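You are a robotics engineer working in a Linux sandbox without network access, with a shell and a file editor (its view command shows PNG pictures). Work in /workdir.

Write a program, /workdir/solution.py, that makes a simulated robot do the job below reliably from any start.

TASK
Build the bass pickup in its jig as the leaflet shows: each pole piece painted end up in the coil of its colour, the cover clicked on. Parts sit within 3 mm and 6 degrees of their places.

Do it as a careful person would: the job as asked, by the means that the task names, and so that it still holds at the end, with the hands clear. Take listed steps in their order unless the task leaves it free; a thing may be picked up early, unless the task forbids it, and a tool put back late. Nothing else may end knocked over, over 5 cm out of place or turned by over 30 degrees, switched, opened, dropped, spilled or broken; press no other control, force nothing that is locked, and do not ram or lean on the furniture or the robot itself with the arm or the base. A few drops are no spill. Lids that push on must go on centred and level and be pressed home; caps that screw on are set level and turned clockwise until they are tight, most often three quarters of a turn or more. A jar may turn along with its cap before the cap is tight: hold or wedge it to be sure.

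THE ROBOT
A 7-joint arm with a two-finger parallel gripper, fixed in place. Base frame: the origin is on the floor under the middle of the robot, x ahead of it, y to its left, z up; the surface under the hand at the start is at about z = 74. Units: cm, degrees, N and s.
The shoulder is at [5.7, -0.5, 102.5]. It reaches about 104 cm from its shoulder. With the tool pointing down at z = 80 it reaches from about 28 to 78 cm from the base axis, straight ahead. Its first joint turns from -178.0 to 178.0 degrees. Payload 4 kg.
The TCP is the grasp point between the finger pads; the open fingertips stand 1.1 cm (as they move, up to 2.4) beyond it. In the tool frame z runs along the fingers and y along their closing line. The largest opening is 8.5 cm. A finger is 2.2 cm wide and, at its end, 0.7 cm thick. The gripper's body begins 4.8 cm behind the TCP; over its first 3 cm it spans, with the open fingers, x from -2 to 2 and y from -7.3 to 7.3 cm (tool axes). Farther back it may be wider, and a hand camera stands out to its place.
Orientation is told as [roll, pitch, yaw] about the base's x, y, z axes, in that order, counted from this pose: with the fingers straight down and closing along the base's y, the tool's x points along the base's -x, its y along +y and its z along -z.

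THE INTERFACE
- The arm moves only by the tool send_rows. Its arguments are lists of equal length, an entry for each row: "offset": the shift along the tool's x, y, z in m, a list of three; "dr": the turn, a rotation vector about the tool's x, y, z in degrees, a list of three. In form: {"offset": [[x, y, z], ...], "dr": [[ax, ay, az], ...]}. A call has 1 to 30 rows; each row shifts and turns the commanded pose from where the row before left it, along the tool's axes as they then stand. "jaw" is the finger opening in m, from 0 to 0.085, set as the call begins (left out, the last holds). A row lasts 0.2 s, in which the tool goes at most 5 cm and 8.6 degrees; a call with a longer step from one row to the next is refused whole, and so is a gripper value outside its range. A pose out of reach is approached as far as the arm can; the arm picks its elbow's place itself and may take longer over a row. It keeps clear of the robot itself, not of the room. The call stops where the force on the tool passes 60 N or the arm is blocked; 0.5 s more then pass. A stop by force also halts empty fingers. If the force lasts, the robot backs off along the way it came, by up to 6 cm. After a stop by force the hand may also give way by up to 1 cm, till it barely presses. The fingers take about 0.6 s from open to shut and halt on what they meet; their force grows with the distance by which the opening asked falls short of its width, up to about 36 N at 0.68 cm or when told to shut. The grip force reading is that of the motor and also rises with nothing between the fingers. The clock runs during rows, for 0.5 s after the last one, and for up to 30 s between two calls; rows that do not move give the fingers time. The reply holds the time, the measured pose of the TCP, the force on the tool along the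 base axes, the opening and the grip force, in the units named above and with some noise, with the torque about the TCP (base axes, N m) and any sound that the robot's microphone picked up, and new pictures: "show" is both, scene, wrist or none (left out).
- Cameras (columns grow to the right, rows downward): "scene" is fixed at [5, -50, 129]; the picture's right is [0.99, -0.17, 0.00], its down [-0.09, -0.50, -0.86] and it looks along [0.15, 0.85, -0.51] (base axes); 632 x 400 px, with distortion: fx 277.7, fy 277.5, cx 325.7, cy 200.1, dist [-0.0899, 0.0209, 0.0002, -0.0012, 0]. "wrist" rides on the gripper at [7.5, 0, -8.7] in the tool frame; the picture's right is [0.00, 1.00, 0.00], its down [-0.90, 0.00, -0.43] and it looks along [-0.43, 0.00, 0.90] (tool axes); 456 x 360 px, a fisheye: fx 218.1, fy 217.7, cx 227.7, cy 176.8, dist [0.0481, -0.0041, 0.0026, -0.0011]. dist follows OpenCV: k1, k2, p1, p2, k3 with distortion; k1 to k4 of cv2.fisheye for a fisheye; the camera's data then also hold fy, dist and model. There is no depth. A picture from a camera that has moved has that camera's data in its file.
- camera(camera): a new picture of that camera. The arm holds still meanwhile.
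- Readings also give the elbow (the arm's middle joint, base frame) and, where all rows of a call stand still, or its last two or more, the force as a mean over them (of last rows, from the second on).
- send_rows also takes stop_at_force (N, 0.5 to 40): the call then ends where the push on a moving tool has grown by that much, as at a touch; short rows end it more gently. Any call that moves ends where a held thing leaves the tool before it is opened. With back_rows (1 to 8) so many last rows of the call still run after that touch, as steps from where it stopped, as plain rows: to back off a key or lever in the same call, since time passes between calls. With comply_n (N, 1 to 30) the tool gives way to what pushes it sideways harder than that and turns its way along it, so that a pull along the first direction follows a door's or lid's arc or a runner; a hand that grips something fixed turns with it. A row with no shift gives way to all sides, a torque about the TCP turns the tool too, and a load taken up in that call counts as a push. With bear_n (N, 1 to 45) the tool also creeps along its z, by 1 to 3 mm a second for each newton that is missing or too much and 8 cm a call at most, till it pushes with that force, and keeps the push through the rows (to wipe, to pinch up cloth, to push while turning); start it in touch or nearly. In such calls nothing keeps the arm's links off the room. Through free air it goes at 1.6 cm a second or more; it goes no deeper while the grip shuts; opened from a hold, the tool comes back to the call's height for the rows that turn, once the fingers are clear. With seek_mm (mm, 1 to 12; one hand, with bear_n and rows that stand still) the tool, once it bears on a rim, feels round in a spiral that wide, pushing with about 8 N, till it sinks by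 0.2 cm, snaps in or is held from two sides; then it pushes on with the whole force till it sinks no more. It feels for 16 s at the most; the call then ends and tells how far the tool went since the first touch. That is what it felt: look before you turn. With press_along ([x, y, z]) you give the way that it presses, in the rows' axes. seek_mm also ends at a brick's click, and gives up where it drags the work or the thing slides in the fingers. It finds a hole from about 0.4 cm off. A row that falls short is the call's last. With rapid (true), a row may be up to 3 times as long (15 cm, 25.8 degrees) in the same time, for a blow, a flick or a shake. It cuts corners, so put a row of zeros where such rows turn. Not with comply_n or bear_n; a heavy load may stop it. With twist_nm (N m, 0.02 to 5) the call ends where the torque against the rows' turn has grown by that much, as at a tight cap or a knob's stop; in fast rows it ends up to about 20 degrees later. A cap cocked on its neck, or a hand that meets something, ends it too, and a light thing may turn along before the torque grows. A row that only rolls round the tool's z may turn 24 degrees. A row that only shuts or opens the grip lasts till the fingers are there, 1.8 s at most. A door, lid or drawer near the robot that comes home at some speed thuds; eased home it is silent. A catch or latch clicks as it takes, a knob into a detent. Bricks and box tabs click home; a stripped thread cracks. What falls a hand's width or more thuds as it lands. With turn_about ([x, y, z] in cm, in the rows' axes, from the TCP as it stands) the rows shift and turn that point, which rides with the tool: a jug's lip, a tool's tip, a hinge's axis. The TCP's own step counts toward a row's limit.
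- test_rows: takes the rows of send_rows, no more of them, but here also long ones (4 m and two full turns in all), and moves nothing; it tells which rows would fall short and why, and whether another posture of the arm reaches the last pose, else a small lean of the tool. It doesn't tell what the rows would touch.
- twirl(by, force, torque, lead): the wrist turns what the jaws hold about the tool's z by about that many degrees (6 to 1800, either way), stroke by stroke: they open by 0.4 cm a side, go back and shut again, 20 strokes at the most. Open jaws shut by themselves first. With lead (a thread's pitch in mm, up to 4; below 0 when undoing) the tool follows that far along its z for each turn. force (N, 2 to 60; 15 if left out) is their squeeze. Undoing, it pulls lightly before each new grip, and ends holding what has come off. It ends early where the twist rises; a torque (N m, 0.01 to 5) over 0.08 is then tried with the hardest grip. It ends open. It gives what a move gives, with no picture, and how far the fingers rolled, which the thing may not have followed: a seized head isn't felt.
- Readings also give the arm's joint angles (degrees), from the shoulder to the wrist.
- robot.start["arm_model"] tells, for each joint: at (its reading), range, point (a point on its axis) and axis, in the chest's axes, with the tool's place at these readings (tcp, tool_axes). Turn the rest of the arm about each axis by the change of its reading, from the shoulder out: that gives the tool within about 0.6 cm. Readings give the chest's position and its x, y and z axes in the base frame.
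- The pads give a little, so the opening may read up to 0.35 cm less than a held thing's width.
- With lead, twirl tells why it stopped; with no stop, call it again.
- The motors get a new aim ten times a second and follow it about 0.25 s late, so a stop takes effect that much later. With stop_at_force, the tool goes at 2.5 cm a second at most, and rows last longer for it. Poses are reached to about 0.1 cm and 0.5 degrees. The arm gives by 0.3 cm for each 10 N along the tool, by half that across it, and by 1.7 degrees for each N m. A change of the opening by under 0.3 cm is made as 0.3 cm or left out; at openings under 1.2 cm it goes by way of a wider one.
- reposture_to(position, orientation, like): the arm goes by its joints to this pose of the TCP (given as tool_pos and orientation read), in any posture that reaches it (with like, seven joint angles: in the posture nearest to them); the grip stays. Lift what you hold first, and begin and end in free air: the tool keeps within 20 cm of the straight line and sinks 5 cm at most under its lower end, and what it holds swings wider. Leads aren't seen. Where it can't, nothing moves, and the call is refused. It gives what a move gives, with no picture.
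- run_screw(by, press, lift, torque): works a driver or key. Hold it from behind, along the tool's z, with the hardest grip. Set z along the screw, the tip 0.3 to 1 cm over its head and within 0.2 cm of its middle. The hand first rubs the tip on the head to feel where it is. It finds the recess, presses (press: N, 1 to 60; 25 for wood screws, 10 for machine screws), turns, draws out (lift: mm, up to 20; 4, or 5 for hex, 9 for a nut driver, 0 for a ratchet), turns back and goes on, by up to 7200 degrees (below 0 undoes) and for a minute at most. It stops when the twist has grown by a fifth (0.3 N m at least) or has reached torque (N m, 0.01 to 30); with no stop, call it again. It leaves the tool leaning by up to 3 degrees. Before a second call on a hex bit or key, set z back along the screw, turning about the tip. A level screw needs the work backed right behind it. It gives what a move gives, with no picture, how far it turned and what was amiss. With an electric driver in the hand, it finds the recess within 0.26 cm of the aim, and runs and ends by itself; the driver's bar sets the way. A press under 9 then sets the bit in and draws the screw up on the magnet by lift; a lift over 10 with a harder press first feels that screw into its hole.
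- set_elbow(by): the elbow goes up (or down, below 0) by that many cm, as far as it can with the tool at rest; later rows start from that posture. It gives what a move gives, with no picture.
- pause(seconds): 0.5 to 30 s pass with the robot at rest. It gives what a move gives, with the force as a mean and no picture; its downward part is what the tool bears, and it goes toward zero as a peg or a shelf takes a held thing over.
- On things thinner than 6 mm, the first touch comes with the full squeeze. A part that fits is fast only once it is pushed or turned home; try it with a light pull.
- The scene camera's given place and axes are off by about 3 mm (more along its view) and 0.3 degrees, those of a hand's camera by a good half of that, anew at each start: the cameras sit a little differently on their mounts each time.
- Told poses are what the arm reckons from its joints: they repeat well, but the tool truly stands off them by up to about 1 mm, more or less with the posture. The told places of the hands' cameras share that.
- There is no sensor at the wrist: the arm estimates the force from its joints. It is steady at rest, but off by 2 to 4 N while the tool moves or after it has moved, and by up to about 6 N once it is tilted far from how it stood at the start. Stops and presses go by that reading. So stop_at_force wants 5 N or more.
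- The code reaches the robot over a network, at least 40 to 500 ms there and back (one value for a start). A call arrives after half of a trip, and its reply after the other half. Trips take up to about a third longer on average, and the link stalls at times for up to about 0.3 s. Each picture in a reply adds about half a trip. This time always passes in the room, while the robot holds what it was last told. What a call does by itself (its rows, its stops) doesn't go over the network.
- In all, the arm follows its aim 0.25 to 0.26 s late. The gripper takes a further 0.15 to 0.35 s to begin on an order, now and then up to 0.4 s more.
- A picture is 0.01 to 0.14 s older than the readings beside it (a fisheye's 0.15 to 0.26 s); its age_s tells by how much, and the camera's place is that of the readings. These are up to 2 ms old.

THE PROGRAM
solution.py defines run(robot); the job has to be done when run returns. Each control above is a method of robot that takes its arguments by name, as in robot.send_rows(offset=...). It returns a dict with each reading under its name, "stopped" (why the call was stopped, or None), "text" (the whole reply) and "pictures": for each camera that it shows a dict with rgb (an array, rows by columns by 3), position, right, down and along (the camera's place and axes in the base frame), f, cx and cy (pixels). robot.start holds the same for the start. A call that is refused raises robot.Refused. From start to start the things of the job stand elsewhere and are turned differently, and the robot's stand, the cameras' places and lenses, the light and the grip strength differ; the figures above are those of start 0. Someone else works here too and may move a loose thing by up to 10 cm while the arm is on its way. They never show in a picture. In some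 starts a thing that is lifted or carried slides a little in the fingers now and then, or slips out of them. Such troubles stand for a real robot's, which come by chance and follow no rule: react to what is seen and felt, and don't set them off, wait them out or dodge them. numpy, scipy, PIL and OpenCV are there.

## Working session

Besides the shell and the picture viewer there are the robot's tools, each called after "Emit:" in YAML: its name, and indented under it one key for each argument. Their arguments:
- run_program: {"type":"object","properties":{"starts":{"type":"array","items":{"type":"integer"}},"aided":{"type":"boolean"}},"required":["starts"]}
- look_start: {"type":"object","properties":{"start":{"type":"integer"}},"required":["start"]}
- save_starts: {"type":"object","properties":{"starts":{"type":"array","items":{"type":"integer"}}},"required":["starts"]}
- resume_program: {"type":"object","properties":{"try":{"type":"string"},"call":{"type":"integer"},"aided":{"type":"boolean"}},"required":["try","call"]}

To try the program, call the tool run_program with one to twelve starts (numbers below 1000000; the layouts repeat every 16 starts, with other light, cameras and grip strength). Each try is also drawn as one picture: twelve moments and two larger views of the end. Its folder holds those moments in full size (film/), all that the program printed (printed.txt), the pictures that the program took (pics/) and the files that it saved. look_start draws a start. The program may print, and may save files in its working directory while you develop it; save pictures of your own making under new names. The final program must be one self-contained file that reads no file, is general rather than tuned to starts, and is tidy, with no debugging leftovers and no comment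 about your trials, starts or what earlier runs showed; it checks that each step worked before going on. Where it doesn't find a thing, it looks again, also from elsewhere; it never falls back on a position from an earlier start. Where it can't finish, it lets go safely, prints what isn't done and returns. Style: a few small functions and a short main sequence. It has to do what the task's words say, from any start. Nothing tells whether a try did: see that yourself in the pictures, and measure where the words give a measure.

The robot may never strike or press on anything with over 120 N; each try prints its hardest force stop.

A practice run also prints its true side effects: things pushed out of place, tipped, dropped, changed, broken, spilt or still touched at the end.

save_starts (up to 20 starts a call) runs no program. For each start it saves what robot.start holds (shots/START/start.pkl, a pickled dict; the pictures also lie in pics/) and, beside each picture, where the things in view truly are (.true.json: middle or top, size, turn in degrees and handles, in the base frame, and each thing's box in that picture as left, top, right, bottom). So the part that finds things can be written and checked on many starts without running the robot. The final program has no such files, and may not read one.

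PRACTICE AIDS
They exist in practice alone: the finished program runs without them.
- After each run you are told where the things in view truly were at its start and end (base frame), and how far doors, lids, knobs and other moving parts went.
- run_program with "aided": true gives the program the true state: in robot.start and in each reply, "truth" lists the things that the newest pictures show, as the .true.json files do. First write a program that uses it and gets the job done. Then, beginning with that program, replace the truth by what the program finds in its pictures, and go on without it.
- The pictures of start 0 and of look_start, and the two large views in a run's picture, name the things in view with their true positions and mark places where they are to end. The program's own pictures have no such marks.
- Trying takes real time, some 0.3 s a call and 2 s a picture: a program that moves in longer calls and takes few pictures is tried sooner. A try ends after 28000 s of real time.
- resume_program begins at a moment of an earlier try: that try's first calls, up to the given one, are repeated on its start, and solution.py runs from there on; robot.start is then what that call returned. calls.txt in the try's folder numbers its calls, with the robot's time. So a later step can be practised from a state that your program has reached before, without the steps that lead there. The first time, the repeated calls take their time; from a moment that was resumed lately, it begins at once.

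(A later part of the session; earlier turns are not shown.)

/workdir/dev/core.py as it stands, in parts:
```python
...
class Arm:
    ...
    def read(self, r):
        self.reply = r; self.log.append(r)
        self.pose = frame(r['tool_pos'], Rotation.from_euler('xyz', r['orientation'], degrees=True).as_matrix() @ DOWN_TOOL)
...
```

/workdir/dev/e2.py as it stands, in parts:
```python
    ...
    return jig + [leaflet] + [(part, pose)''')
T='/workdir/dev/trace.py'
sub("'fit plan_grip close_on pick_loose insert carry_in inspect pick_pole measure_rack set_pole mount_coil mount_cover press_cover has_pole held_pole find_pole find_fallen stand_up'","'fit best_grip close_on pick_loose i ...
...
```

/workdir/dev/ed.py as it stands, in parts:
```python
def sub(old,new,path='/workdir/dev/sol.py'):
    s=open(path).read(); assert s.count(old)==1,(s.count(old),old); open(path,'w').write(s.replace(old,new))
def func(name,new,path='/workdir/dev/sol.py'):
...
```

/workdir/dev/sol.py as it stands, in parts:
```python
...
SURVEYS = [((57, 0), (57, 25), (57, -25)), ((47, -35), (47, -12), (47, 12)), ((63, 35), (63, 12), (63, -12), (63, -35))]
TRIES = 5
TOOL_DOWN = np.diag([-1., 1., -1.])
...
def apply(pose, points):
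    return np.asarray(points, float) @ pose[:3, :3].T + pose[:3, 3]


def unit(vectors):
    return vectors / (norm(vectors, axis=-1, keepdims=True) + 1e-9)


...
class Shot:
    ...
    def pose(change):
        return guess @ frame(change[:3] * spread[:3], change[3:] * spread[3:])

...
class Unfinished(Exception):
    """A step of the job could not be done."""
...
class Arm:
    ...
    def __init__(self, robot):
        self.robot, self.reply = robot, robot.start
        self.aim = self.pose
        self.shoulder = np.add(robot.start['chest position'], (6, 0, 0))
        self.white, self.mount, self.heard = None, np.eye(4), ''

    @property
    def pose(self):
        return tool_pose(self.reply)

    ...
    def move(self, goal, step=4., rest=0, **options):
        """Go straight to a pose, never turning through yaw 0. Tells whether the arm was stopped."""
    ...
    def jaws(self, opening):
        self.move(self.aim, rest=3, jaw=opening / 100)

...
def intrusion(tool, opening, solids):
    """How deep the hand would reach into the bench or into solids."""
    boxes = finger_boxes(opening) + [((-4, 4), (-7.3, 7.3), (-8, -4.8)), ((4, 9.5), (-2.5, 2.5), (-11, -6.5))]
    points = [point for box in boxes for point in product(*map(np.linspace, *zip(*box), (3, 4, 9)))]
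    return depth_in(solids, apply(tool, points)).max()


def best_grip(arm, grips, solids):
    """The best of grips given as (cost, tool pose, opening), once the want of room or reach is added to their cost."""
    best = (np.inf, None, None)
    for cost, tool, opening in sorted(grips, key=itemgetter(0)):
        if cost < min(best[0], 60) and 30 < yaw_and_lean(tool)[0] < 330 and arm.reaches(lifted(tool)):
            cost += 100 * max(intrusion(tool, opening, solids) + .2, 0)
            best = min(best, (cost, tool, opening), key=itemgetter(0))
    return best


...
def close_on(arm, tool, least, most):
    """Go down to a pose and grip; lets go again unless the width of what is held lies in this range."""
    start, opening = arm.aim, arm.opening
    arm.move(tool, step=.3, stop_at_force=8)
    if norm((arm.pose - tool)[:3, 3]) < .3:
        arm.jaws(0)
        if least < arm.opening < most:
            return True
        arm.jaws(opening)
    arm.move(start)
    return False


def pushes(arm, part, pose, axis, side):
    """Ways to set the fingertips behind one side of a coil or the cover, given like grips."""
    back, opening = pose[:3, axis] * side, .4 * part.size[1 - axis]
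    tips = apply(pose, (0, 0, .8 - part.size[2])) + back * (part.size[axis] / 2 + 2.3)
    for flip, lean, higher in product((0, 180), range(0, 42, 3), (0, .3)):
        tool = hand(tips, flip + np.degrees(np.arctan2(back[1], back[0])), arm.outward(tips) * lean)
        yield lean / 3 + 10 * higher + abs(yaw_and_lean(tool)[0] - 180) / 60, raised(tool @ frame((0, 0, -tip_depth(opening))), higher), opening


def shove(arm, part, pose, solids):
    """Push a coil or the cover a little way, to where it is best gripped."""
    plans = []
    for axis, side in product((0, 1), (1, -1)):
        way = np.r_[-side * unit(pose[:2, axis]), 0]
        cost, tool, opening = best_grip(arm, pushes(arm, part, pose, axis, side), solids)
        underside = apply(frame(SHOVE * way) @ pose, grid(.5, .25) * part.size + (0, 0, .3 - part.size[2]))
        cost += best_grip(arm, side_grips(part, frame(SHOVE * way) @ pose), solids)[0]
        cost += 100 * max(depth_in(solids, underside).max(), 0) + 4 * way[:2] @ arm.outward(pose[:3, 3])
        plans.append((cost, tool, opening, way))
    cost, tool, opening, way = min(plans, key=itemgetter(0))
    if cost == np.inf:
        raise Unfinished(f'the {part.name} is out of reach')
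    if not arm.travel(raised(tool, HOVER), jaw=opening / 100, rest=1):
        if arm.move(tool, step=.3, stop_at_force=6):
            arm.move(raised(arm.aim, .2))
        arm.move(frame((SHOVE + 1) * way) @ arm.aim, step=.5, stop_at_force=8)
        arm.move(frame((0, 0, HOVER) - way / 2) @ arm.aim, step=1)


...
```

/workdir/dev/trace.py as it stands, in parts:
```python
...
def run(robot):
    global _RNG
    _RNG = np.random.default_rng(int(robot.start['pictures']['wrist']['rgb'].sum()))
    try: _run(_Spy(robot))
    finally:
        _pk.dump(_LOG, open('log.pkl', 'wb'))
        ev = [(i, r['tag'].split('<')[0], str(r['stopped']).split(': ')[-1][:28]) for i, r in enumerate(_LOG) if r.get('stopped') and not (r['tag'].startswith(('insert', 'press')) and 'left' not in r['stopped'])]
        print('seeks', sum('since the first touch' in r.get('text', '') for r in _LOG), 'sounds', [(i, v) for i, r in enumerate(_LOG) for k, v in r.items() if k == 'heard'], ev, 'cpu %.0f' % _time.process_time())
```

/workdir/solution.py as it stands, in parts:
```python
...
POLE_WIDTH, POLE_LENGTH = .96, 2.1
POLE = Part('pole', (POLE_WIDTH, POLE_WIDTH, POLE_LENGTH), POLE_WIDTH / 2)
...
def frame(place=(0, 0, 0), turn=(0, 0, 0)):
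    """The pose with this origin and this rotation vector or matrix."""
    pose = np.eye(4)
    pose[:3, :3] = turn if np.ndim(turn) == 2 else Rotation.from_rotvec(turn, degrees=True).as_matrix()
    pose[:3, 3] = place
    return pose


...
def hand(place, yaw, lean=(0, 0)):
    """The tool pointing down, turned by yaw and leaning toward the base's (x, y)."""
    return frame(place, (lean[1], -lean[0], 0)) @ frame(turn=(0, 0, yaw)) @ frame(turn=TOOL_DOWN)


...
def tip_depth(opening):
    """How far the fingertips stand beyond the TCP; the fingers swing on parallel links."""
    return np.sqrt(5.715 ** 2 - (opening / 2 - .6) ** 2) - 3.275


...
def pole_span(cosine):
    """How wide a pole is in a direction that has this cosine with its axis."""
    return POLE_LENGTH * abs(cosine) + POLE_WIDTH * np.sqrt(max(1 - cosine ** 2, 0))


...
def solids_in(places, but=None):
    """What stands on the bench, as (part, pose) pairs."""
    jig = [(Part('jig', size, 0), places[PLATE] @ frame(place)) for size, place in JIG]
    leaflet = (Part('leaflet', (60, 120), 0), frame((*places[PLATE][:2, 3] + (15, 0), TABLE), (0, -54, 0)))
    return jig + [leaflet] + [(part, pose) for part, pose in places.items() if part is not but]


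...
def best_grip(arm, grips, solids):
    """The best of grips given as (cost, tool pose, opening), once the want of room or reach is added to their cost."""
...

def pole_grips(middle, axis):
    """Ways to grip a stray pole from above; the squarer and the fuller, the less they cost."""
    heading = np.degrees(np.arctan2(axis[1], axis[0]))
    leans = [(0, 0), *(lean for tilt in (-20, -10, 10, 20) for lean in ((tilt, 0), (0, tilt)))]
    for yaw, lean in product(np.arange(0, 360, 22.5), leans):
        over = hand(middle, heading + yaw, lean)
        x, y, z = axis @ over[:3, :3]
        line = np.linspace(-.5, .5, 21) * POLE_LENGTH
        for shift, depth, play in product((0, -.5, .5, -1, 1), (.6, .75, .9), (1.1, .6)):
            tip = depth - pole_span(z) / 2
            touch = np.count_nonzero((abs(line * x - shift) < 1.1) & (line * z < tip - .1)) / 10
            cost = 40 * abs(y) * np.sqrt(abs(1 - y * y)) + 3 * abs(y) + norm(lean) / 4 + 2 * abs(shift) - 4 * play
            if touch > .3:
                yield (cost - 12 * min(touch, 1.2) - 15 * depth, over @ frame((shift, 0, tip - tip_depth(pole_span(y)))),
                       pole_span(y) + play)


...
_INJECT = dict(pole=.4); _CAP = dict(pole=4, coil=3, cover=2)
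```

View /tmp/m1.png

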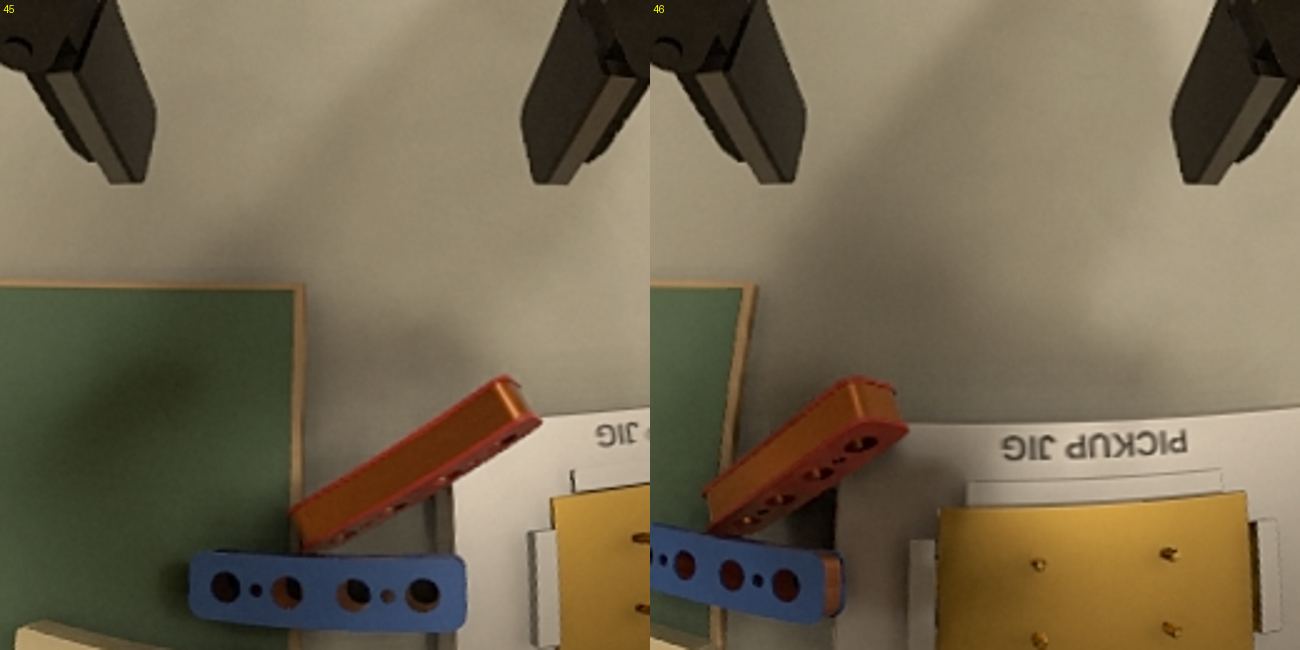

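```bash
cd /workdir/dev && cp sol.py sol_v3.py && python3 - <<'E'
from ed import *
sub('''    back, opening = pose[:3, axis] * side, .4 * part.size[1 - axis]
    tips = apply(pose, (0, 0, .8 - part.size[2])) + back * (part.size[axis] / 2 + 2.3)
''','''    back, opening = np.r_[side * unit(pose[:2, axis]), 0], .4 * part.size[1 - axis]
    tips = apply(pose, np.eye(3)[axis] * side * part.size[axis] / 2 + (0, 0, .7 - part.size[2])) + 2.3 * back
''')
sub('''        self.white, self.mount, self.heard = None, np.eye(4), \'\'
''','''        self.white, self.mount, self.heard, self.tried = None, np.eye(4), '', []
''')
sub('''            cost += 100 * max(intrusion(tool, opening, solids) + .2, 0)
''','''            cost += 100 * max(intrusion(tool, opening, solids) + .2, 0)
            cost += 15 * sum(norm(tool[:3, 3] - place) < .8 for place in arm.tried)
''')
sub('''    """The best of grips given as (cost, tool pose, opening), once the want of room or reach is added to their cost."""''',
'''    """The best of grips given as (cost, tool pose, opening); want of room and earlier tries add to their cost."""''')
sub('''        arm.jaws(opening)
    arm.move(start)
''','''        arm.jaws(opening)
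    arm.tried.append(tool[:3, 3])
    arm.move(start)
''')
sub('''        raise Unfinished(f'the {part.name} is out of reach')
''','''        raise Unfinished(f'the {part.name} is out of reach')
    arm.tried.append(tool[:3, 3])
''')
sub('''    points = [point for box in boxes for point in product(*map(np.linspace, *zip(*box), (3, 4, 9)))]
''','''    points = [point for box in boxes for point in product(*map(np.linspace, *zip(*box), (3, 4, 9)))]
''')
sub("TRIES = 5","TRIES = 8")
E
cat ed.py; grep -n "solids_in(places) + \[(POLE" sol.py
```

```text
def sub(old,new,path='/workdir/dev/sol.py'):
    s=open(path).read(); assert s.count(old)==1,(s.count(old),old); open(path,'w').write(s.replace(old,new))
def func(name,new,path='/workdir/dev/sol.py'):
    import ast
    s=open(path).read(); lines=s.split('\n')
    n=[n for n in ast.walk(ast.parse(s)) if isinstance(n,(ast.FunctionDef,ast.ClassDef)) and n.name==name]; assert len(n)==1,(name,len(n)); n=n[0]
    first=min([n.lineno]+[d.lineno for d in n.decorator_list])
    body=new.strip('\n').split('\n') if new.strip() else []
    lines[first-1:n.end_lineno+(0 if body else 2 if n.col_offset==0 else 1)]=body
    open(path,'w').write('\n'.join(lines))
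763:        solids = solids_in(places) + [(POLE, frame(top)) for top in tops if norm((top - middle)[:2]) > .9]
```

```bash
cd /workdir/dev && python3 - <<'E'
from ed import *
func('pole_grips','''
def pole_grips(middle, axis, others):
    """Ways to grip a stray pole, and none of the others; the squarer and the fuller, the less they cost."""
    heading = np.degrees(np.arctan2(axis[1], axis[0]))
    leans = [(0, 0), *(lean for tilt in (-20, -10, 10, 20) for lean in ((tilt, 0), (0, tilt)))]
    line = np.linspace(-.5, .5, 21) * POLE_LENGTH
    for yaw, lean in product(np.arange(0, 360, 22.5), leans):
        over = hand(middle, heading + yaw, lean)
        x, y, z = axis @ over[:3, :3]
        for shift, depth, play in product((0, -.5, .5, -1, 1), (.6, .75, .9), (1.1, .6)):
            tip = depth - pole_span(z) / 2
            tool = over @ frame((shift, 0, tip - tip_depth(pole_span(y))))
            touch = np.count_nonzero((abs(line * x - shift) < 1.1) & (line * z < tip - .1)) / 10
            cost = 40 * abs(y) * np.sqrt(abs(1 - y * y)) + 3 * abs(y) + norm(lean) / 4 + 2 * abs(shift) - 4 * play
            if touch > .3 and not (abs(apply(inv(tool), others)) < (1.6, .8, 2.5)).all(1).any():
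                yield cost - 12 * min(touch, 1.2) - 15 * depth, tool, pole_span(y) + play
''')
sub('''        solids = solids_in(places) + [(POLE, frame(top)) for top in tops if norm((top - middle)[:2]) > .9]
        (_, tool, opening), turn = best_grip(arm, pole_grips(middle, axis), solids), 0
''','''        others = [top for top in tops if norm((top - middle)[:2]) > .8]
        solids = solids_in(places) + [(POLE, frame(top)) for top in others]
        (_, tool, opening), turn = best_grip(arm, pole_grips(middle, axis, others), solids), 0
''')
E
python3 - <<'E'
s=open('/workdir/dev/trace.py').read()
s=s.replace("        _pk.dump(_LOG, open('log.pkl', 'wb'))","        _pk.dump(_LOG, open('log.pkl', 'wb'))")
print('_STOP' in s)
E
cat >> trace.py <<'E'
_fill = fill_coil
def fill_coil(*a):
    return [] if _INJECT.get('skip') else _fill(*a)
E
cd /workdir && ./mk "coil=.7,cover=.7,skip=1" "coil=5,cover=3"; tail -3 solution.py
```

```text
False
def fill_coil(*a):
    return [] if _INJECT.get('skip') else _fill(*a)
_INJECT = dict(coil=.7,cover=.7,skip=1); _CAP = dict(coil=5,cover=3)
```

Emit:
run_program:
  starts: [97,112,113,114,115,116,117,118,119,120,121,122]
  aided: true

```text
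start 97: the program ran to its end; ended at 239 s after 116 calls; force stops 0; side effects: none; picture: runs/023_start97/film.png
truly, at the start (base frame, cm): red pickup coil middle [60.1, -13.3, 75.1], turned 174.0 degrees; red tipped pole piece middle [63.8, 25.7, 75.8], turned -95.0 degrees; blue pickup coil middle [58.5, -21.3, 75.5], turned 35.0 degrees; blue tipped pole piece middle [63.5, 21.7, 75.8], turned -95.0 degrees; blue tipped pole piece middle [69.8, 25.1, 75.8], turned -95.0 degrees; pickup cover middle [73.4, -17.7, 75.6], turned -30.0 degrees
truly, at the end (base frame, cm): red pickup coil middle [60.3, -13.8, 75.1], turned 180.0 degrees; red tipped pole piece middle [63.8, 25.7, 75.8], turned -95.0 degrees; red tipped pole piece middle [62.7, 13.7, 75.8], turned -95.0 degrees; red tipped pole piece middle [69.4, 21.1, 75.8], turned -95.0 degrees; red tipped pole piece middle [69.1, 17.2, 75.8], turned -95.0 degrees; blue pickup coil middle [65.0, -11.1, 74.7], turned 0.0 degrees; blue tipped pole piece middle [63.5, 21.7, 75.8], turned -95.0 degrees; blue tipped pole piece middle [63.1, 17.7, 75.8], turned -95.0 degrees; blue tipped pole piece middle [69.8, 25.1, 75.8], turned -95.0 degrees; blue tipped pole piece middle [68.7, 13.2, 75.8], turned -95.0 degrees; pickup cover middle [73.4, -17.7, 75.6], turned -30.0 degrees; pickup base plate middle [66.0, -2.0, 77.2], turned -90.0 degrees; pickup jig middle [66.0, -2.0, 75.6], turned -90.0 degrees; coil board middle [66.0, -22.0, 74.4], turned -90.0 degrees; pickup leaflet middle [91.2, -4.1, 87.3], turned -93.0 degrees; pole rack middle [66.3, 19.4, 74.7], turned -95.0 degrees
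Not finished: the blue coil does not sit on its pins
seeks 0 sounds [] [(24, 'look', 'injected drop'), (51, 'shove', 'the force on the tool change'), (63, 'shove', 'the force on the tool change'), (75, 'shove', 'the force on the tool change'), (87, 'shove', 'the force on the tool change'), (99, 'shove', 'the force on the tool change'), (112, 'shove', 'the force on the tool change')] cpu 54

start 112: the program ran to its end; ended at 152 s after 56 calls; force stops 0; side effects: none; picture: runs/023_start112/film.png
truly, at the start (base frame, cm): red pickup coil middle [64.3, -24.6, 75.5], turned -80.0 degrees; red tipped pole piece middle [68.1, 20.1, 75.8], turned -90.0 degrees; red tipped pole piece middle [68.1, 8.1, 75.8], turned -90.0 degrees; red tipped pole piece middle [74.1, 16.1, 75.8], turned -90.0 degrees; red tipped pole piece middle [74.1, 12.1, 75.8], turned -90.0 degrees; blue pickup coil middle [69.5, -27.5, 75.5], turned -86.0 degrees; blue tipped pole piece middle [68.1, 16.1, 75.8], turned -90.0 degrees; blue tipped pole piece middle [68.1, 12.1, 75.8], turned -90.0 degrees; blue tipped pole piece middle [74.1, 20.1, 75.8], turned -90.0 degrees; pickup cover middle [75.5, -23.1, 75.6], turned -84.0 degrees; pickup base plate middle [71.0, -7.0, 77.2], turned -90.0 degrees; pickup jig middle [71.0, -7.0, 75.6], turned -90.0 degrees; coil board middle [71.0, -27.0, 74.4], turned -90.0 degrees; pole rack middle [71.1, 14.1, 74.7], turned -90.0 degrees
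truly, at the end (base frame, cm): red pickup coil middle [64.3, -24.6, 75.5], turned -80.0 degrees; red tipped pole piece middle [68.1, 20.1, 75.8], turned -90.0 degrees; red tipped pole piece middle [68.1, 8.1, 75.8], turned -90.0 degrees; red tipped pole piece middle [74.1, 16.1, 75.8], turned -90.0 degrees; red tipped pole piece middle [74.1, 12.1, 75.8], turned -90.0 degrees; blue pickup coil middle [71.9, -17.8, 75.1], turned -175.0 degrees; blue tipped pole piece middle [68.1, 16.1, 75.8], turned -90.0 degrees; blue tipped pole piece middle [68.1, 12.1, 75.8], turned -90.0 degrees; blue tipped pole piece middle [74.1, 20.1, 75.8], turned -90.0 degrees; blue tipped pole piece middle [74.1, 8.1, 75.8], turned -90.0 degrees; pickup cover middle [75.7, -23.7, 75.6], turned -82.0 degrees; pickup base plate middle [71.0, -7.0, 77.2], turned -90.0 degrees; pickup jig middle [71.0, -7.0, 75.6], turned -90.0 degrees; pole rack middle [71.1, 14.1, 74.7], turned -90.0 degrees; coil board middle [71.0, -27.0, 74.4], turned -90.0 degrees; pickup leaflet middle [96.7, -6.2, 87.3], turned -89.0 degrees
Not finished: the blue coil was not found
seeks 0 sounds [] [(21, 'look', 'injected drop'), (34, 'look', 'injected drop')] cpu 20

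start 113: the program ran to its end; ended at 299 s after 141 calls; force stops 0; side effects: none; picture: runs/023_start113/film.png
truly, at the start (base frame, cm): red pickup coil middle [60.1, -13.3, 75.1], turned 174.0 degrees; red tipped pole piece middle [63.8, 25.7, 75.8], turned -95.0 degrees; red tipped pole piece middle [62.7, 13.7, 75.8], turned -95.0 degrees; red tipped pole piece middle [69.4, 21.1, 75.8], turned -95.0 degrees; red tipped pole piece middle [69.1, 17.2, 75.8], turned -95.0 degrees; blue pickup coil middle [58.5, -21.3, 75.5], turned 35.0 degrees; blue tipped pole piece middle [63.5, 21.7, 75.8], turned -95.0 degrees; blue tipped pole piece middle [63.1, 17.7, 75.8], turned -95.0 degrees; blue tipped pole piece middle [69.8, 25.1, 75.8], turned -95.0 degrees; blue tipped pole piece middle [68.7, 13.2, 75.8], turned -95.0 degrees; pickup cover middle [73.4, -17.7, 75.6], turned -30.0 degrees; pickup base plate middle [66.0, -2.0, 77.2], turned -90.0 degrees; pickup jig middle [66.0, -2.0, 75.6], turned -90.0 degrees; coil board middle [66.0, -22.0, 74.4], turned -90.0 degrees; pole rack middle [66.3, 19.4, 74.7], turned -95.0 degrees; pickup leaflet middle [91.2, -4.1, 87.3], turned -93.0 degrees
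truly, at the end (base frame, cm): red pickup coil middle [60.2, -12.6, 74.7], turned -174.0 degrees; red tipped pole piece middle [63.8, 25.7, 75.8], turned -95.0 degrees; red tipped pole piece middle [62.7, 13.7, 75.8], turned -95.0 degrees; red tipped pole piece middle [69.4, 21.1, 75.8], turned -95.0 degrees; red tipped pole piece middle [69.1, 17.2, 75.8], turned -95.0 degrees; blue pickup coil middle [68.8, -12.1, 74.7], turned -3.0 degrees; blue tipped pole piece middle [63.5, 21.7, 75.8], turned -95.0 degrees; blue tipped pole piece middle [63.1, 17.7, 75.8], turned -95.0 degrees; blue tipped pole piece middle [69.8, 25.1, 75.8], turned -95.0 degrees; blue tipped pole piece middle [68.7, 13.2, 75.8], turned -95.0 degrees; pickup cover middle [74.3, -18.1, 75.6], turned -39.0 degrees; pickup base plate middle [66.0, -2.0, 77.2], turned -90.0 degrees; pickup jig middle [66.0, -2.0, 75.6], turned -90.0 degrees; coil board middle [66.0, -22.0, 74.4], turned -90.0 degrees; pickup leaflet middle [91.2, -4.1, 87.3], turned -93.0 degrees; pole rack middle [66.3, 19.4, 74.7], turned -95.0 degrees
Not finished: the blue coil does not sit on its pins
seeks 0 sounds [] [(21, 'look', 'injected drop'), (44, 'look', 'injected drop'), (67, 'look', 'injected drop'), (89, 'shove', 'the force on the tool change'), (103, 'shove', 'the force on the tool change'), (117, 'shove', 'the force on the tool change'), (131, 'shove', 'the force on the tool change')] cpu 47

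start 114: the program ran to its end; ended at 386 s after 194 calls; force stops 0; side effects: none; picture: runs/023_start114/film.png
truly, at the start (base frame, cm): red pickup coil middle [54.9, -8.6, 75.1], turned -140.0 degrees; blue pickup coil middle [73.0, -16.9, 75.5], turned 139.0 degrees; pickup cover middle [66.0, -9.3, 75.5], turned 179.0 degrees; pole rack middle [66.0, 24.0, 74.7], turned -90.0 degrees; pickup base plate middle [66.0, 3.0, 77.2], turned -90.0 degrees; pickup jig middle [66.0, 3.0, 75.6], turned -90.0 degrees
truly, at the end (base frame, cm): red pickup coil middle [64.8, 3.0, 77.6], turned 90.0 degrees; red tipped pole piece middle [63.0, 30.0, 75.8], turned -90.0 degrees; red tipped pole piece middle [63.0, 18.0, 75.8], turned -90.0 degrees; red tipped pole piece middle [69.0, 26.0, 75.8], turned -90.0 degrees; red tipped pole piece middle [69.0, 22.0, 75.8], turned -90.0 degrees; blue pickup coil middle [67.1, 3.1, 77.6], turned 90.0 degrees; blue tipped pole piece middle [63.0, 26.0, 75.8], turned -90.0 degrees; blue tipped pole piece middle [63.0, 22.0, 75.8], turned -90.0 degrees; blue tipped pole piece middle [69.0, 30.0, 75.8], turned -90.0 degrees; blue tipped pole piece middle [69.0, 18.0, 75.8], turned -90.0 degrees; pickup cover middle [66.0, 3.0, 77.8], turned 90.0 degrees; pickup base plate middle [66.0, 3.0, 77.2], turned -90.0 degrees; pickup jig middle [66.0, 3.0, 75.6], turned -90.0 degrees; pole rack middle [66.0, 24.0, 74.7], turned -90.0 degrees; pickup leaflet middle [90.8, 4.4, 87.3], turned -95.0 degrees; coil board middle [65.9, -17.0, 74.4], turned -90.0 degrees
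seeks 0 sounds [(180, 'snap')] [(42, 'look', 'injected drop'), (59, 'look', 'injected drop'), (108, 'look', 'injected drop'), (127, 'shove', 'the force on the tool change'), (139, 'look', 'injected drop'), (152, 'look', 'injected drop'), (181, 'press_cover', 'the held thing left the tool')] cpu 34

start 115: the program ran to its end; ended at 124 s after 46 calls; force stops 0; side effects: none; picture: runs/023_start115/film.png
truly, at the start (base frame, cm): red pickup coil middle [57.2, -8.8, 75.5], turned 115.0 degrees; blue pickup coil middle [66.5, -11.3, 75.5], turned -63.0 degrees; pickup cover middle [75.1, -7.4, 75.6], turned 72.0 degrees; pole rack middle [66.3, 29.9, 74.7], turned -94.0 degrees
truly, at the end (base frame, cm): red pickup coil middle [57.2, -8.8, 75.5], turned 115.0 degrees; red tipped pole piece middle [63.7, 36.1, 75.8], turned -94.0 degrees; red tipped pole piece middle [63.0, 24.1, 75.8], turned -94.0 degrees; red tipped pole piece middle [69.5, 31.7, 75.8], turned -94.0 degrees; red tipped pole piece middle [69.2, 27.7, 75.8], turned -94.0 degrees; blue pickup coil middle [67.4, -1.8, 77.0], turned -52.0 degrees; blue tipped pole piece middle [63.5, 32.1, 75.8], turned -94.0 degrees; blue tipped pole piece middle [63.2, 28.1, 75.8], turned -94.0 degrees; blue tipped pole piece middle [69.7, 35.7, 75.8], turned -94.0 degrees; blue tipped pole piece middle [69.0, 23.7, 75.8], turned -94.0 degrees; pickup cover middle [75.1, -7.4, 75.6], turned 72.0 degrees; pickup base plate middle [66.0, 8.0, 77.2], turned -90.0 degrees; pickup jig middle [66.0, 8.0, 75.6], turned -90.0 degrees; pole rack middle [66.3, 29.9, 74.7], turned -94.0 degrees; coil board middle [66.0, -12.0, 74.4], turned -90.0 degrees; pickup leaflet middle [90.6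, 10.3, 87.3], turned -88.0 degrees
Not finished: the blue coil was not found
seeks 0 sounds [] [(21, 'look', 'injected drop')] cpu 17

start 116: the program ran to its end; ended at 322 s after 153 calls; force stops 0; side effects: none; picture: runs/023_start116/film.png
truly, at the start (base frame, cm): red pickup coil middle [58.7, -30.0, 75.5], turned 125.0 degrees; red tipped pole piece middle [63.0, 20.0, 75.8], turned -90.0 degrees; red tipped pole piece middle [63.0, 8.0, 75.8], turned -90.0 degrees; red tipped pole piece middle [69.0, 16.0, 75.8], turned -90.0 degrees; red tipped pole piece middle [69.0, 12.0, 75.8], turned -90.0 degrees; blue pickup coil middle [54.4, -19.8, 75.3], turned -175.0 degrees; blue tipped pole piece middle [63.0, 16.0, 75.8], turned -90.0 degrees; blue tipped pole piece middle [63.0, 12.0, 75.8], turned -90.0 degrees; blue tipped pole piece middle [69.0, 20.0, 75.8], turned -90.0 degrees; pickup cover middle [71.3, -24.2, 75.6], turned 88.0 degrees; pickup base plate middle [66.0, -7.0, 77.2], turned -90.0 degrees; pickup jig middle [66.0, -7.0, 75.6], turned -90.0 degrees; coil board middle [66.0, -27.0, 74.4], turned -90.0 degrees; pole rack middle [66.0, 14.0, 74.7], turned -90.0 degrees; pickup leaflet middle [89.6, -15.2, 87.3], turned -92.0 degrees
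truly, at the end (base frame, cm): red pickup coil middle [64.8, -6.9, 77.6], turned 91.0 degrees; red tipped pole piece middle [63.0, 20.0, 75.8], turned -90.0 degrees; red tipped pole piece middle [63.0, 8.0, 75.8], turned -90.0 degrees; red tipped pole piece middle [69.0, 16.0, 75.8], turned -90.0 degrees; red tipped pole piece middle [69.0, 12.0, 75.8], turned -90.0 degrees; blue pickup coil middle [67.1, -7.0, 77.6], turned 90.0 degrees; blue tipped pole piece middle [63.0, 16.0, 75.8], turned -90.0 degrees; blue tipped pole piece middle [63.0, 12.0, 75.8], turned -90.0 degrees; blue tipped pole piece middle [69.0, 20.0, 75.8], turned -90.0 degrees; blue tipped pole piece middle [69.0, 8.0, 75.8], turned -90.0 degrees; pickup cover middle [65.9, -7.0, 77.8], turned 90.0 degrees; pickup base plate middle [65.9, -7.0, 77.2], turned -90.0 degrees; pickup jig middle [66.0, -7.0, 75.6], turned -90.0 degrees; pole rack middle [66.0, 14.0, 74.7], turned -90.0 degrees; pickup leaflet middle [89.6, -15.2, 87.3], turned -92.0 degrees; coil board middle [66.0, -27.0, 74.4], turned -90.0 degrees
seeks 1 sounds [(142, 'snap')] [(25, 'look', 'injected drop'), (78, 'look', 'injected drop'), (91, 'look', 'injected drop'), (108, 'look', 'injected drop')] cpu 25

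start 117: the program ran to its end; ended at 211 s after 80 calls; force stops 0; side effects: none; picture: runs/023_start117/film.png
truly, at the start (base frame, cm): red pickup coil middle [63.5, -16.5, 75.5], turned -94.0 degrees; blue pickup coil middle [69.5, -17.5, 75.5], turned -86.0 degrees; pickup cover middle [77.0, -17.0, 75.6], turned -95.0 degrees; pole rack middle [71.5, 24.8, 74.7], turned -96.0 degrees
truly, at the end (base frame, cm): red pickup coil middle [63.6, -17.2, 75.5], turned -93.0 degrees; red tipped pole piece middle [69.1, 31.1, 75.8], turned -96.0 degrees; red tipped pole piece middle [67.9, 19.1, 75.8], turned -96.0 degrees; red tipped pole piece middle [74.7, 26.5, 75.8], turned -96.0 degrees; red tipped pole piece middle [74.3, 22.5, 75.8], turned -96.0 degrees; blue pickup coil middle [64.1, -6.0, 75.1], turned -78.0 degrees; blue tipped pole piece middle [68.7, 27.1, 75.8], turned -96.0 degrees; blue tipped pole piece middle [68.3, 23.1, 75.8], turned -96.0 degrees; blue tipped pole piece middle [75.1, 30.5, 75.8], turned -96.0 degrees; blue tipped pole piece middle [73.9, 18.5, 75.8], turned -96.0 degrees; pickup cover middle [77.1, -17.3, 75.6], turned -94.0 degrees; pickup base plate middle [71.0, 3.0, 77.2], turned -90.0 degrees; pickup jig middle [71.0, 3.0, 75.6], turned -90.0 degrees; coil board middle [71.1, -17.5, 74.4], turned -89.0 degrees; pole rack middle [71.5, 24.8, 74.7], turned -96.0 degrees; pickup leaflet middle [94.7, 0.3, 87.3], turned -87.0 degrees
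Not finished: the blue coil was not found
seeks 0 sounds [] [(21, 'look', 'injected drop'), (34, 'look', 'injected drop')] cpu 29

start 118: the program ran to its end; ended at 250 s after 108 calls; force stops 0; side effects: none; picture: runs/023_start118/film.png
truly, at the start (base frame, cm): red pickup coil middle [63.5, -31.5, 75.5], turned -94.0 degrees; red tipped pole piece middle [68.0, 15.0, 75.8], turned -90.0 degrees; red tipped pole piece middle [74.0, 11.0, 75.8], turned -90.0 degrees; red tipped pole piece middle [74.0, 7.0, 75.8], turned -90.0 degrees; blue pickup coil middle [69.5, -32.5, 75.5], turned -86.0 degrees; blue tipped pole piece middle [68.0, 11.0, 75.8], turned -90.0 degrees; blue tipped pole piece middle [68.0, 7.0, 75.8], turned -90.0 degrees; blue tipped pole piece middle [74.0, 15.0, 75.8], turned -90.0 degrees; pickup cover middle [77.4, -35.1, 75.6], turned 60.0 degrees; pole rack middle [71.0, 9.0, 74.7], turned -90.0 degrees; pickup base plate middle [71.0, -12.0, 77.2], turned -90.0 degrees
truly, at the end (base frame, cm): red pickup coil middle [69.8, -11.9, 77.6], turned -90.0 degrees; red tipped pole piece middle [68.0, 15.0, 75.8], turned -90.0 degrees; red tipped pole piece middle [68.0, 3.0, 75.8], turned -90.0 degrees; red tipped pole piece middle [74.0, 11.0, 75.8], turned -90.0 degrees; red tipped pole piece middle [74.0, 7.0, 75.8], turned -90.0 degrees; blue pickup coil middle [72.1, -11.9, 77.6], turned -90.0 degrees; blue tipped pole piece middle [68.0, 11.0, 75.8], turned -90.0 degrees; blue tipped pole piece middle [68.0, 7.0, 75.8], turned -90.0 degrees; blue tipped pole piece middle [74.0, 15.0, 75.8], turned -90.0 degrees; blue tipped pole piece middle [74.0, 3.0, 75.8], turned -90.0 degrees; pickup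 cover middle [71.0, -12.0, 77.8], turned -90.0 degrees; pickup base plate middle [71.0, -12.0, 77.2], turned -90.0 degrees; pickup jig middle [71.0, -12.0, 75.6], turned -90.0 degrees; pole rack middle [71.0, 9.0, 74.7], turned -90.0 degrees; pickup leaflet middle [93.5, -10.1, 87.3], turned -90.0 degrees; coil board middle [71.0, -32.0, 74.4], turned -90.0 degrees
seeks 0 sounds [(103, 'snap')] [(21, 'look', 'injected drop'), (103, 'press_cover', 'the held thing left the tool')] cpu 19

start 119: the program ran to its end; ended at 318 s after 147 calls; force stops 0; side effects: none; picture: runs/023_start119/film.png
truly, at the start (base frame, cm): red pickup coil middle [53.5, -31.5, 75.5], turned -94.0 degrees; red tipped pole piece middle [58.0, 15.0, 75.8], turned -90.0 degrees; blue pickup coil middle [59.5, -32.5, 75.5], turned -86.0 degrees; pickup cover middle [67.0, -32.0, 75.6], turned -95.0 degrees; pole rack middle [61.0, 9.0, 74.7], turned -90.0 degrees; t-shirt middle [59.8, 35.5, 75.1], its own corners (two of the hem, then the upper outer ends) [[75.5, 40.0, 74.9], [75.5, 30.8, 75.0], [65.3, 25.5, 75.0], [65.3, 45.6, 75.0]], the middle of its top edge [78.1, 35.5, 74.2], 29% lying open; pickup base plate middle [61.0, -12.0, 77.2], turned -90.0 degrees; pickup jig middle [61.0, -12.0, 75.6], turned -90.0 degrees
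truly, at the end (base frame, cm): red pickup coil middle [59.8, -12.1, 77.6], turned -90.0 degrees; red tipped pole piece middle [58.0, 15.0, 75.8], turned -90.0 degrees; red tipped pole piece middle [58.0, 3.0, 75.8], turned -90.0 degrees; red tipped pole piece middle [64.0, 11.0, 75.8], turned -90.0 degrees; red tipped pole piece middle [64.0, 7.0, 75.8], turned -90.0 degrees; blue pickup coil middle [62.1, -12.0, 77.6], turned -90.0 degrees; blue tipped pole piece middle [58.0, 11.0, 75.8], turned -90.0 degrees; blue tipped pole piece middle [58.0, 7.0, 75.8], turned -90.0 degrees; blue tipped pole piece middle [64.0, 15.0, 75.8], turned -90.0 degrees; blue tipped pole piece middle [64.0, 3.0, 75.8], turned -90.0 degrees; pickup cover middle [60.9, -12.1, 77.8], turned -89.0 degrees; pickup base plate middle [60.9, -12.1, 77.2], turned -90.0 degrees; pickup jig middle [61.0, -12.0, 75.6], turned -90.0 degrees; pole rack middle [61.0, 9.0, 74.7], turned -90.0 degrees; pickup leaflet middle [84.8, -19.6, 87.3], turned -87.0 degrees; coil board middle [61.0, -32.0, 74.4], turned -90.0 degrees
seeks 1 sounds [(137, 'snap')] [(21, 'look', 'injected drop'), (34, 'look', 'injected drop'), (64, 'look', 'injected drop'), (138, 'press_cover', 'the held thing left the tool')] cpu 21

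start 120: the program ran to its end; ended at 180 s after 79 calls; force stops 0; side effects: none; picture: runs/023_start120/film.png
truly, at the start (base frame, cm): red pickup coil middle [58.5, -16.5, 75.5], turned -94.0 degrees; red tipped pole piece middle [63.0, 30.0, 75.8], turned -90.0 degrees; red tipped pole piece middle [63.0, 18.0, 75.8], turned -90.0 degrees; red tipped pole piece middle [69.0, 26.0, 75.8], turned -90.0 degrees; red tipped pole piece middle [69.0, 22.0, 75.8], turned -90.0 degrees; blue pickup coil middle [64.5, -17.5, 75.5], turned -86.0 degrees; blue tipped pole piece middle [63.0, 26.0, 75.8], turned -90.0 degrees; blue tipped pole piece middle [63.0, 22.0, 75.8], turned -90.0 degrees; blue tipped pole piece middle [69.0, 30.0, 75.8], turned -90.0 degrees; blue tipped pole piece middle [69.0, 18.0, 75.8], turned -90.0 degrees; pickup cover middle [73.8, -15.3, 75.6], turned -83.0 degrees; coil board middle [66.0, -17.0, 74.4], turned -90.0 degrees; pickup base plate middle [66.0, 3.0, 77.2], turned -90.0 degrees; pickup jig middle [66.0, 3.0, 75.6], turned -90.0 degrees
truly, at the end (base frame, cm): red pickup coil middle [64.9, 3.1, 77.6], turned -90.0 degrees; red tipped pole piece middle [63.0, 30.0, 75.8], turned -90.0 degrees; red tipped pole piece middle [63.0, 18.0, 75.8], turned -90.0 degrees; red tipped pole piece middle [69.0, 26.0, 75.8], turned -90.0 degrees; red tipped pole piece middle [69.0, 22.0, 75.8], turned -90.0 degrees; blue pickup coil middle [67.2, 3.0, 77.6], turned -90.0 degrees; blue tipped pole piece middle [63.0, 26.0, 75.8], turned -90.0 degrees; blue tipped pole piece middle [63.0, 22.0, 75.8], turned -90.0 degrees; blue tipped pole piece middle [69.0, 30.0, 75.8], turned -90.0 degrees; blue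 tipped pole piece middle [69.0, 18.0, 75.8], turned -90.0 degrees; pickup cover middle [66.0, 3.0, 77.8], turned -90.0 degrees; pickup base plate middle [66.0, 3.0, 77.2], turned -90.0 degrees; pickup jig middle [66.0, 3.0, 75.6], turned -90.0 degrees; pole rack middle [66.0, 24.0, 74.7], turned -90.0 degrees; pickup leaflet middle [91.2, 1.1, 87.3], turned -89.0 degrees; coil board middle [66.0, -17.0, 74.4], turned -90.0 degrees
seeks 0 sounds [(76, 'snap')] [] cpu 13

start 121: the program ran to its end; ended at 222 s after 92 calls; force stops 0; side effects: none; picture: runs/023_start121/film.png
truly, at the start (base frame, cm): red pickup coil middle [54.2, -22.8, 75.5], turned 26.0 degrees; red tipped pole piece middle [58.0, 25.0, 75.8], turned -90.0 degrees; red tipped pole piece middle [58.0, 13.0, 75.8], turned -90.0 degrees; blue pickup coil middle [60.9, -13.7, 75.2], turned -10.0 degrees; blue tipped pole piece middle [58.0, 21.0, 75.8], turned -90.0 degrees; blue tipped pole piece middle [58.0, 17.0, 75.8], turned -90.0 degrees; pickup cover middle [67.1, -24.9, 75.6], turned -49.0 degrees; coil board middle [61.0, -22.0, 74.4], turned -90.0 degrees; pickup base plate middle [61.0, -2.0, 77.2], turned -90.0 degrees; pickup jig middle [61.0, -2.0, 75.6], turned -90.0 degrees
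truly, at the end (base frame, cm): red pickup coil middle [55.5, -10.7, 75.1], turned -8.0 degrees; red tipped pole piece middle [58.0, 25.0, 75.8], turned -90.0 degrees; red tipped pole piece middle [58.0, 13.0, 75.8], turned -90.0 degrees; red tipped pole piece middle [64.0, 21.0, 75.8], turned -90.0 degrees; red tipped pole piece middle [64.0, 17.0, 75.8], turned -90.0 degrees; blue pickup coil middle [62.2, -2.0, 77.6], turned -90.0 degrees; blue tipped pole piece middle [58.0, 21.0, 75.8], turned -90.0 degrees; blue tipped pole piece middle [58.0, 17.0, 75.8], turned -90.0 degrees; blue tipped pole piece middle [64.0, 25.0, 75.8], turned -90.0 degrees; blue tipped pole piece middle [64.0, 13.0, 75.8], turned -90.0 degrees; pickup cover middle [67.1, -24.9, 75.6], turned -49.0 degrees; pickup base plate middle [61.0, -2.0, 77.2], turned -90.0 degrees; pickup jig middle [61.0, -2.0, 75.6], turned -90.0 degrees; pole rack middle [61.0, 19.0, 74.7], turned -90.0 degrees; coil board middle [61.0, -22.0, 74.4], turned -90.0 degrees; pickup leaflet middle [85.3, -7.9, 87.3], turned -84.0 degrees
Not finished: the red coil was not found
seeks 0 sounds [] [(40, 'carry_in', 'the held thing left the tool'), (53, 'look', 'injected drop'), (70, 'look', 'injected drop')] cpu 26

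start 122: the program ran to its end; ended at 371 s after 181 calls; force stops 0; side effects: none; picture: runs/023_start122/film.png
truly, at the start (base frame, cm): red pickup coil middle [54.7, -15.0, 75.4], turned -161.0 degrees; red tipped pole piece middle [63.0, 25.0, 75.8], turned -90.0 degrees; red tipped pole piece middle [63.0, 13.0, 75.8], turned -90.0 degrees; red tipped pole piece middle [69.0, 21.0, 75.8], turned -90.0 degrees; red tipped pole piece middle [69.0, 17.0, 75.8], turned -90.0 degrees; blue pickup coil middle [66.4, -13.6, 75.2], turned 160.0 degrees; blue tipped pole piece middle [63.0, 21.0, 75.8], turned -90.0 degrees; blue tipped pole piece middle [63.0, 17.0, 75.8], turned -90.0 degrees; blue tipped pole piece middle [69.0, 25.0, 75.8], turned -90.0 degrees; blue tipped pole piece middle [69.0, 13.0, 75.8], turned -90.0 degrees; pickup cover middle [73.7, -25.1, 75.6], turned -87.0 degrees; coil board middle [66.0, -22.0, 74.4], turned -90.0 degrees; pickup base plate middle [66.0, -2.0, 77.2], turned -90.0 degrees; pickup jig middle [66.0, -2.0, 75.6], turned -90.0 degrees
truly, at the end (base frame, cm): red pickup coil middle [64.9, -1.9, 77.6], turned 90.0 degrees; red tipped pole piece middle [63.0, 25.0, 75.8], turned -90.0 degrees; red tipped pole piece middle [63.0, 13.0, 75.8], turned -90.0 degrees; red tipped pole piece middle [69.0, 21.0, 75.8], turned -90.0 degrees; red tipped pole piece middle [69.0, 17.0, 75.8], turned -90.0 degrees; blue pickup coil middle [67.2, -1.9, 77.6], turned 90.0 degrees; blue tipped pole piece middle [63.0, 21.0, 75.8], turned -90.0 degrees; blue tipped pole piece middle [63.0, 17.0, 75.8], turned -90.0 degrees; blue tipped pole piece middle [69.0, 25.0, 75.8], turned -90.0 degrees;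 blue tipped pole piece middle [69.0, 13.0, 75.8], turned -90.0 degrees; pickup cover middle [66.0, -2.0, 77.8], turned -90.0 degrees; pickup base plate middle [66.0, -2.0, 77.2], turned -90.0 degrees; pickup jig middle [66.0, -2.0, 75.6], turned -90.0 degrees; pole rack middle [66.0, 19.0, 74.7], turned -90.0 degrees; pickup leaflet middle [90.7, -4.0, 87.3], turned -85.0 degrees; coil board middle [66.0, -22.0, 74.4], turned -90.0 degrees
seeks 0 sounds [(168, 'snap')] [(46, 'look', 'injected drop'), (63, 'look', 'injected drop'), (105, 'look', 'injected drop'), (122, 'look', 'injected drop'), (139, 'look', 'injected drop')] cpu 28
```

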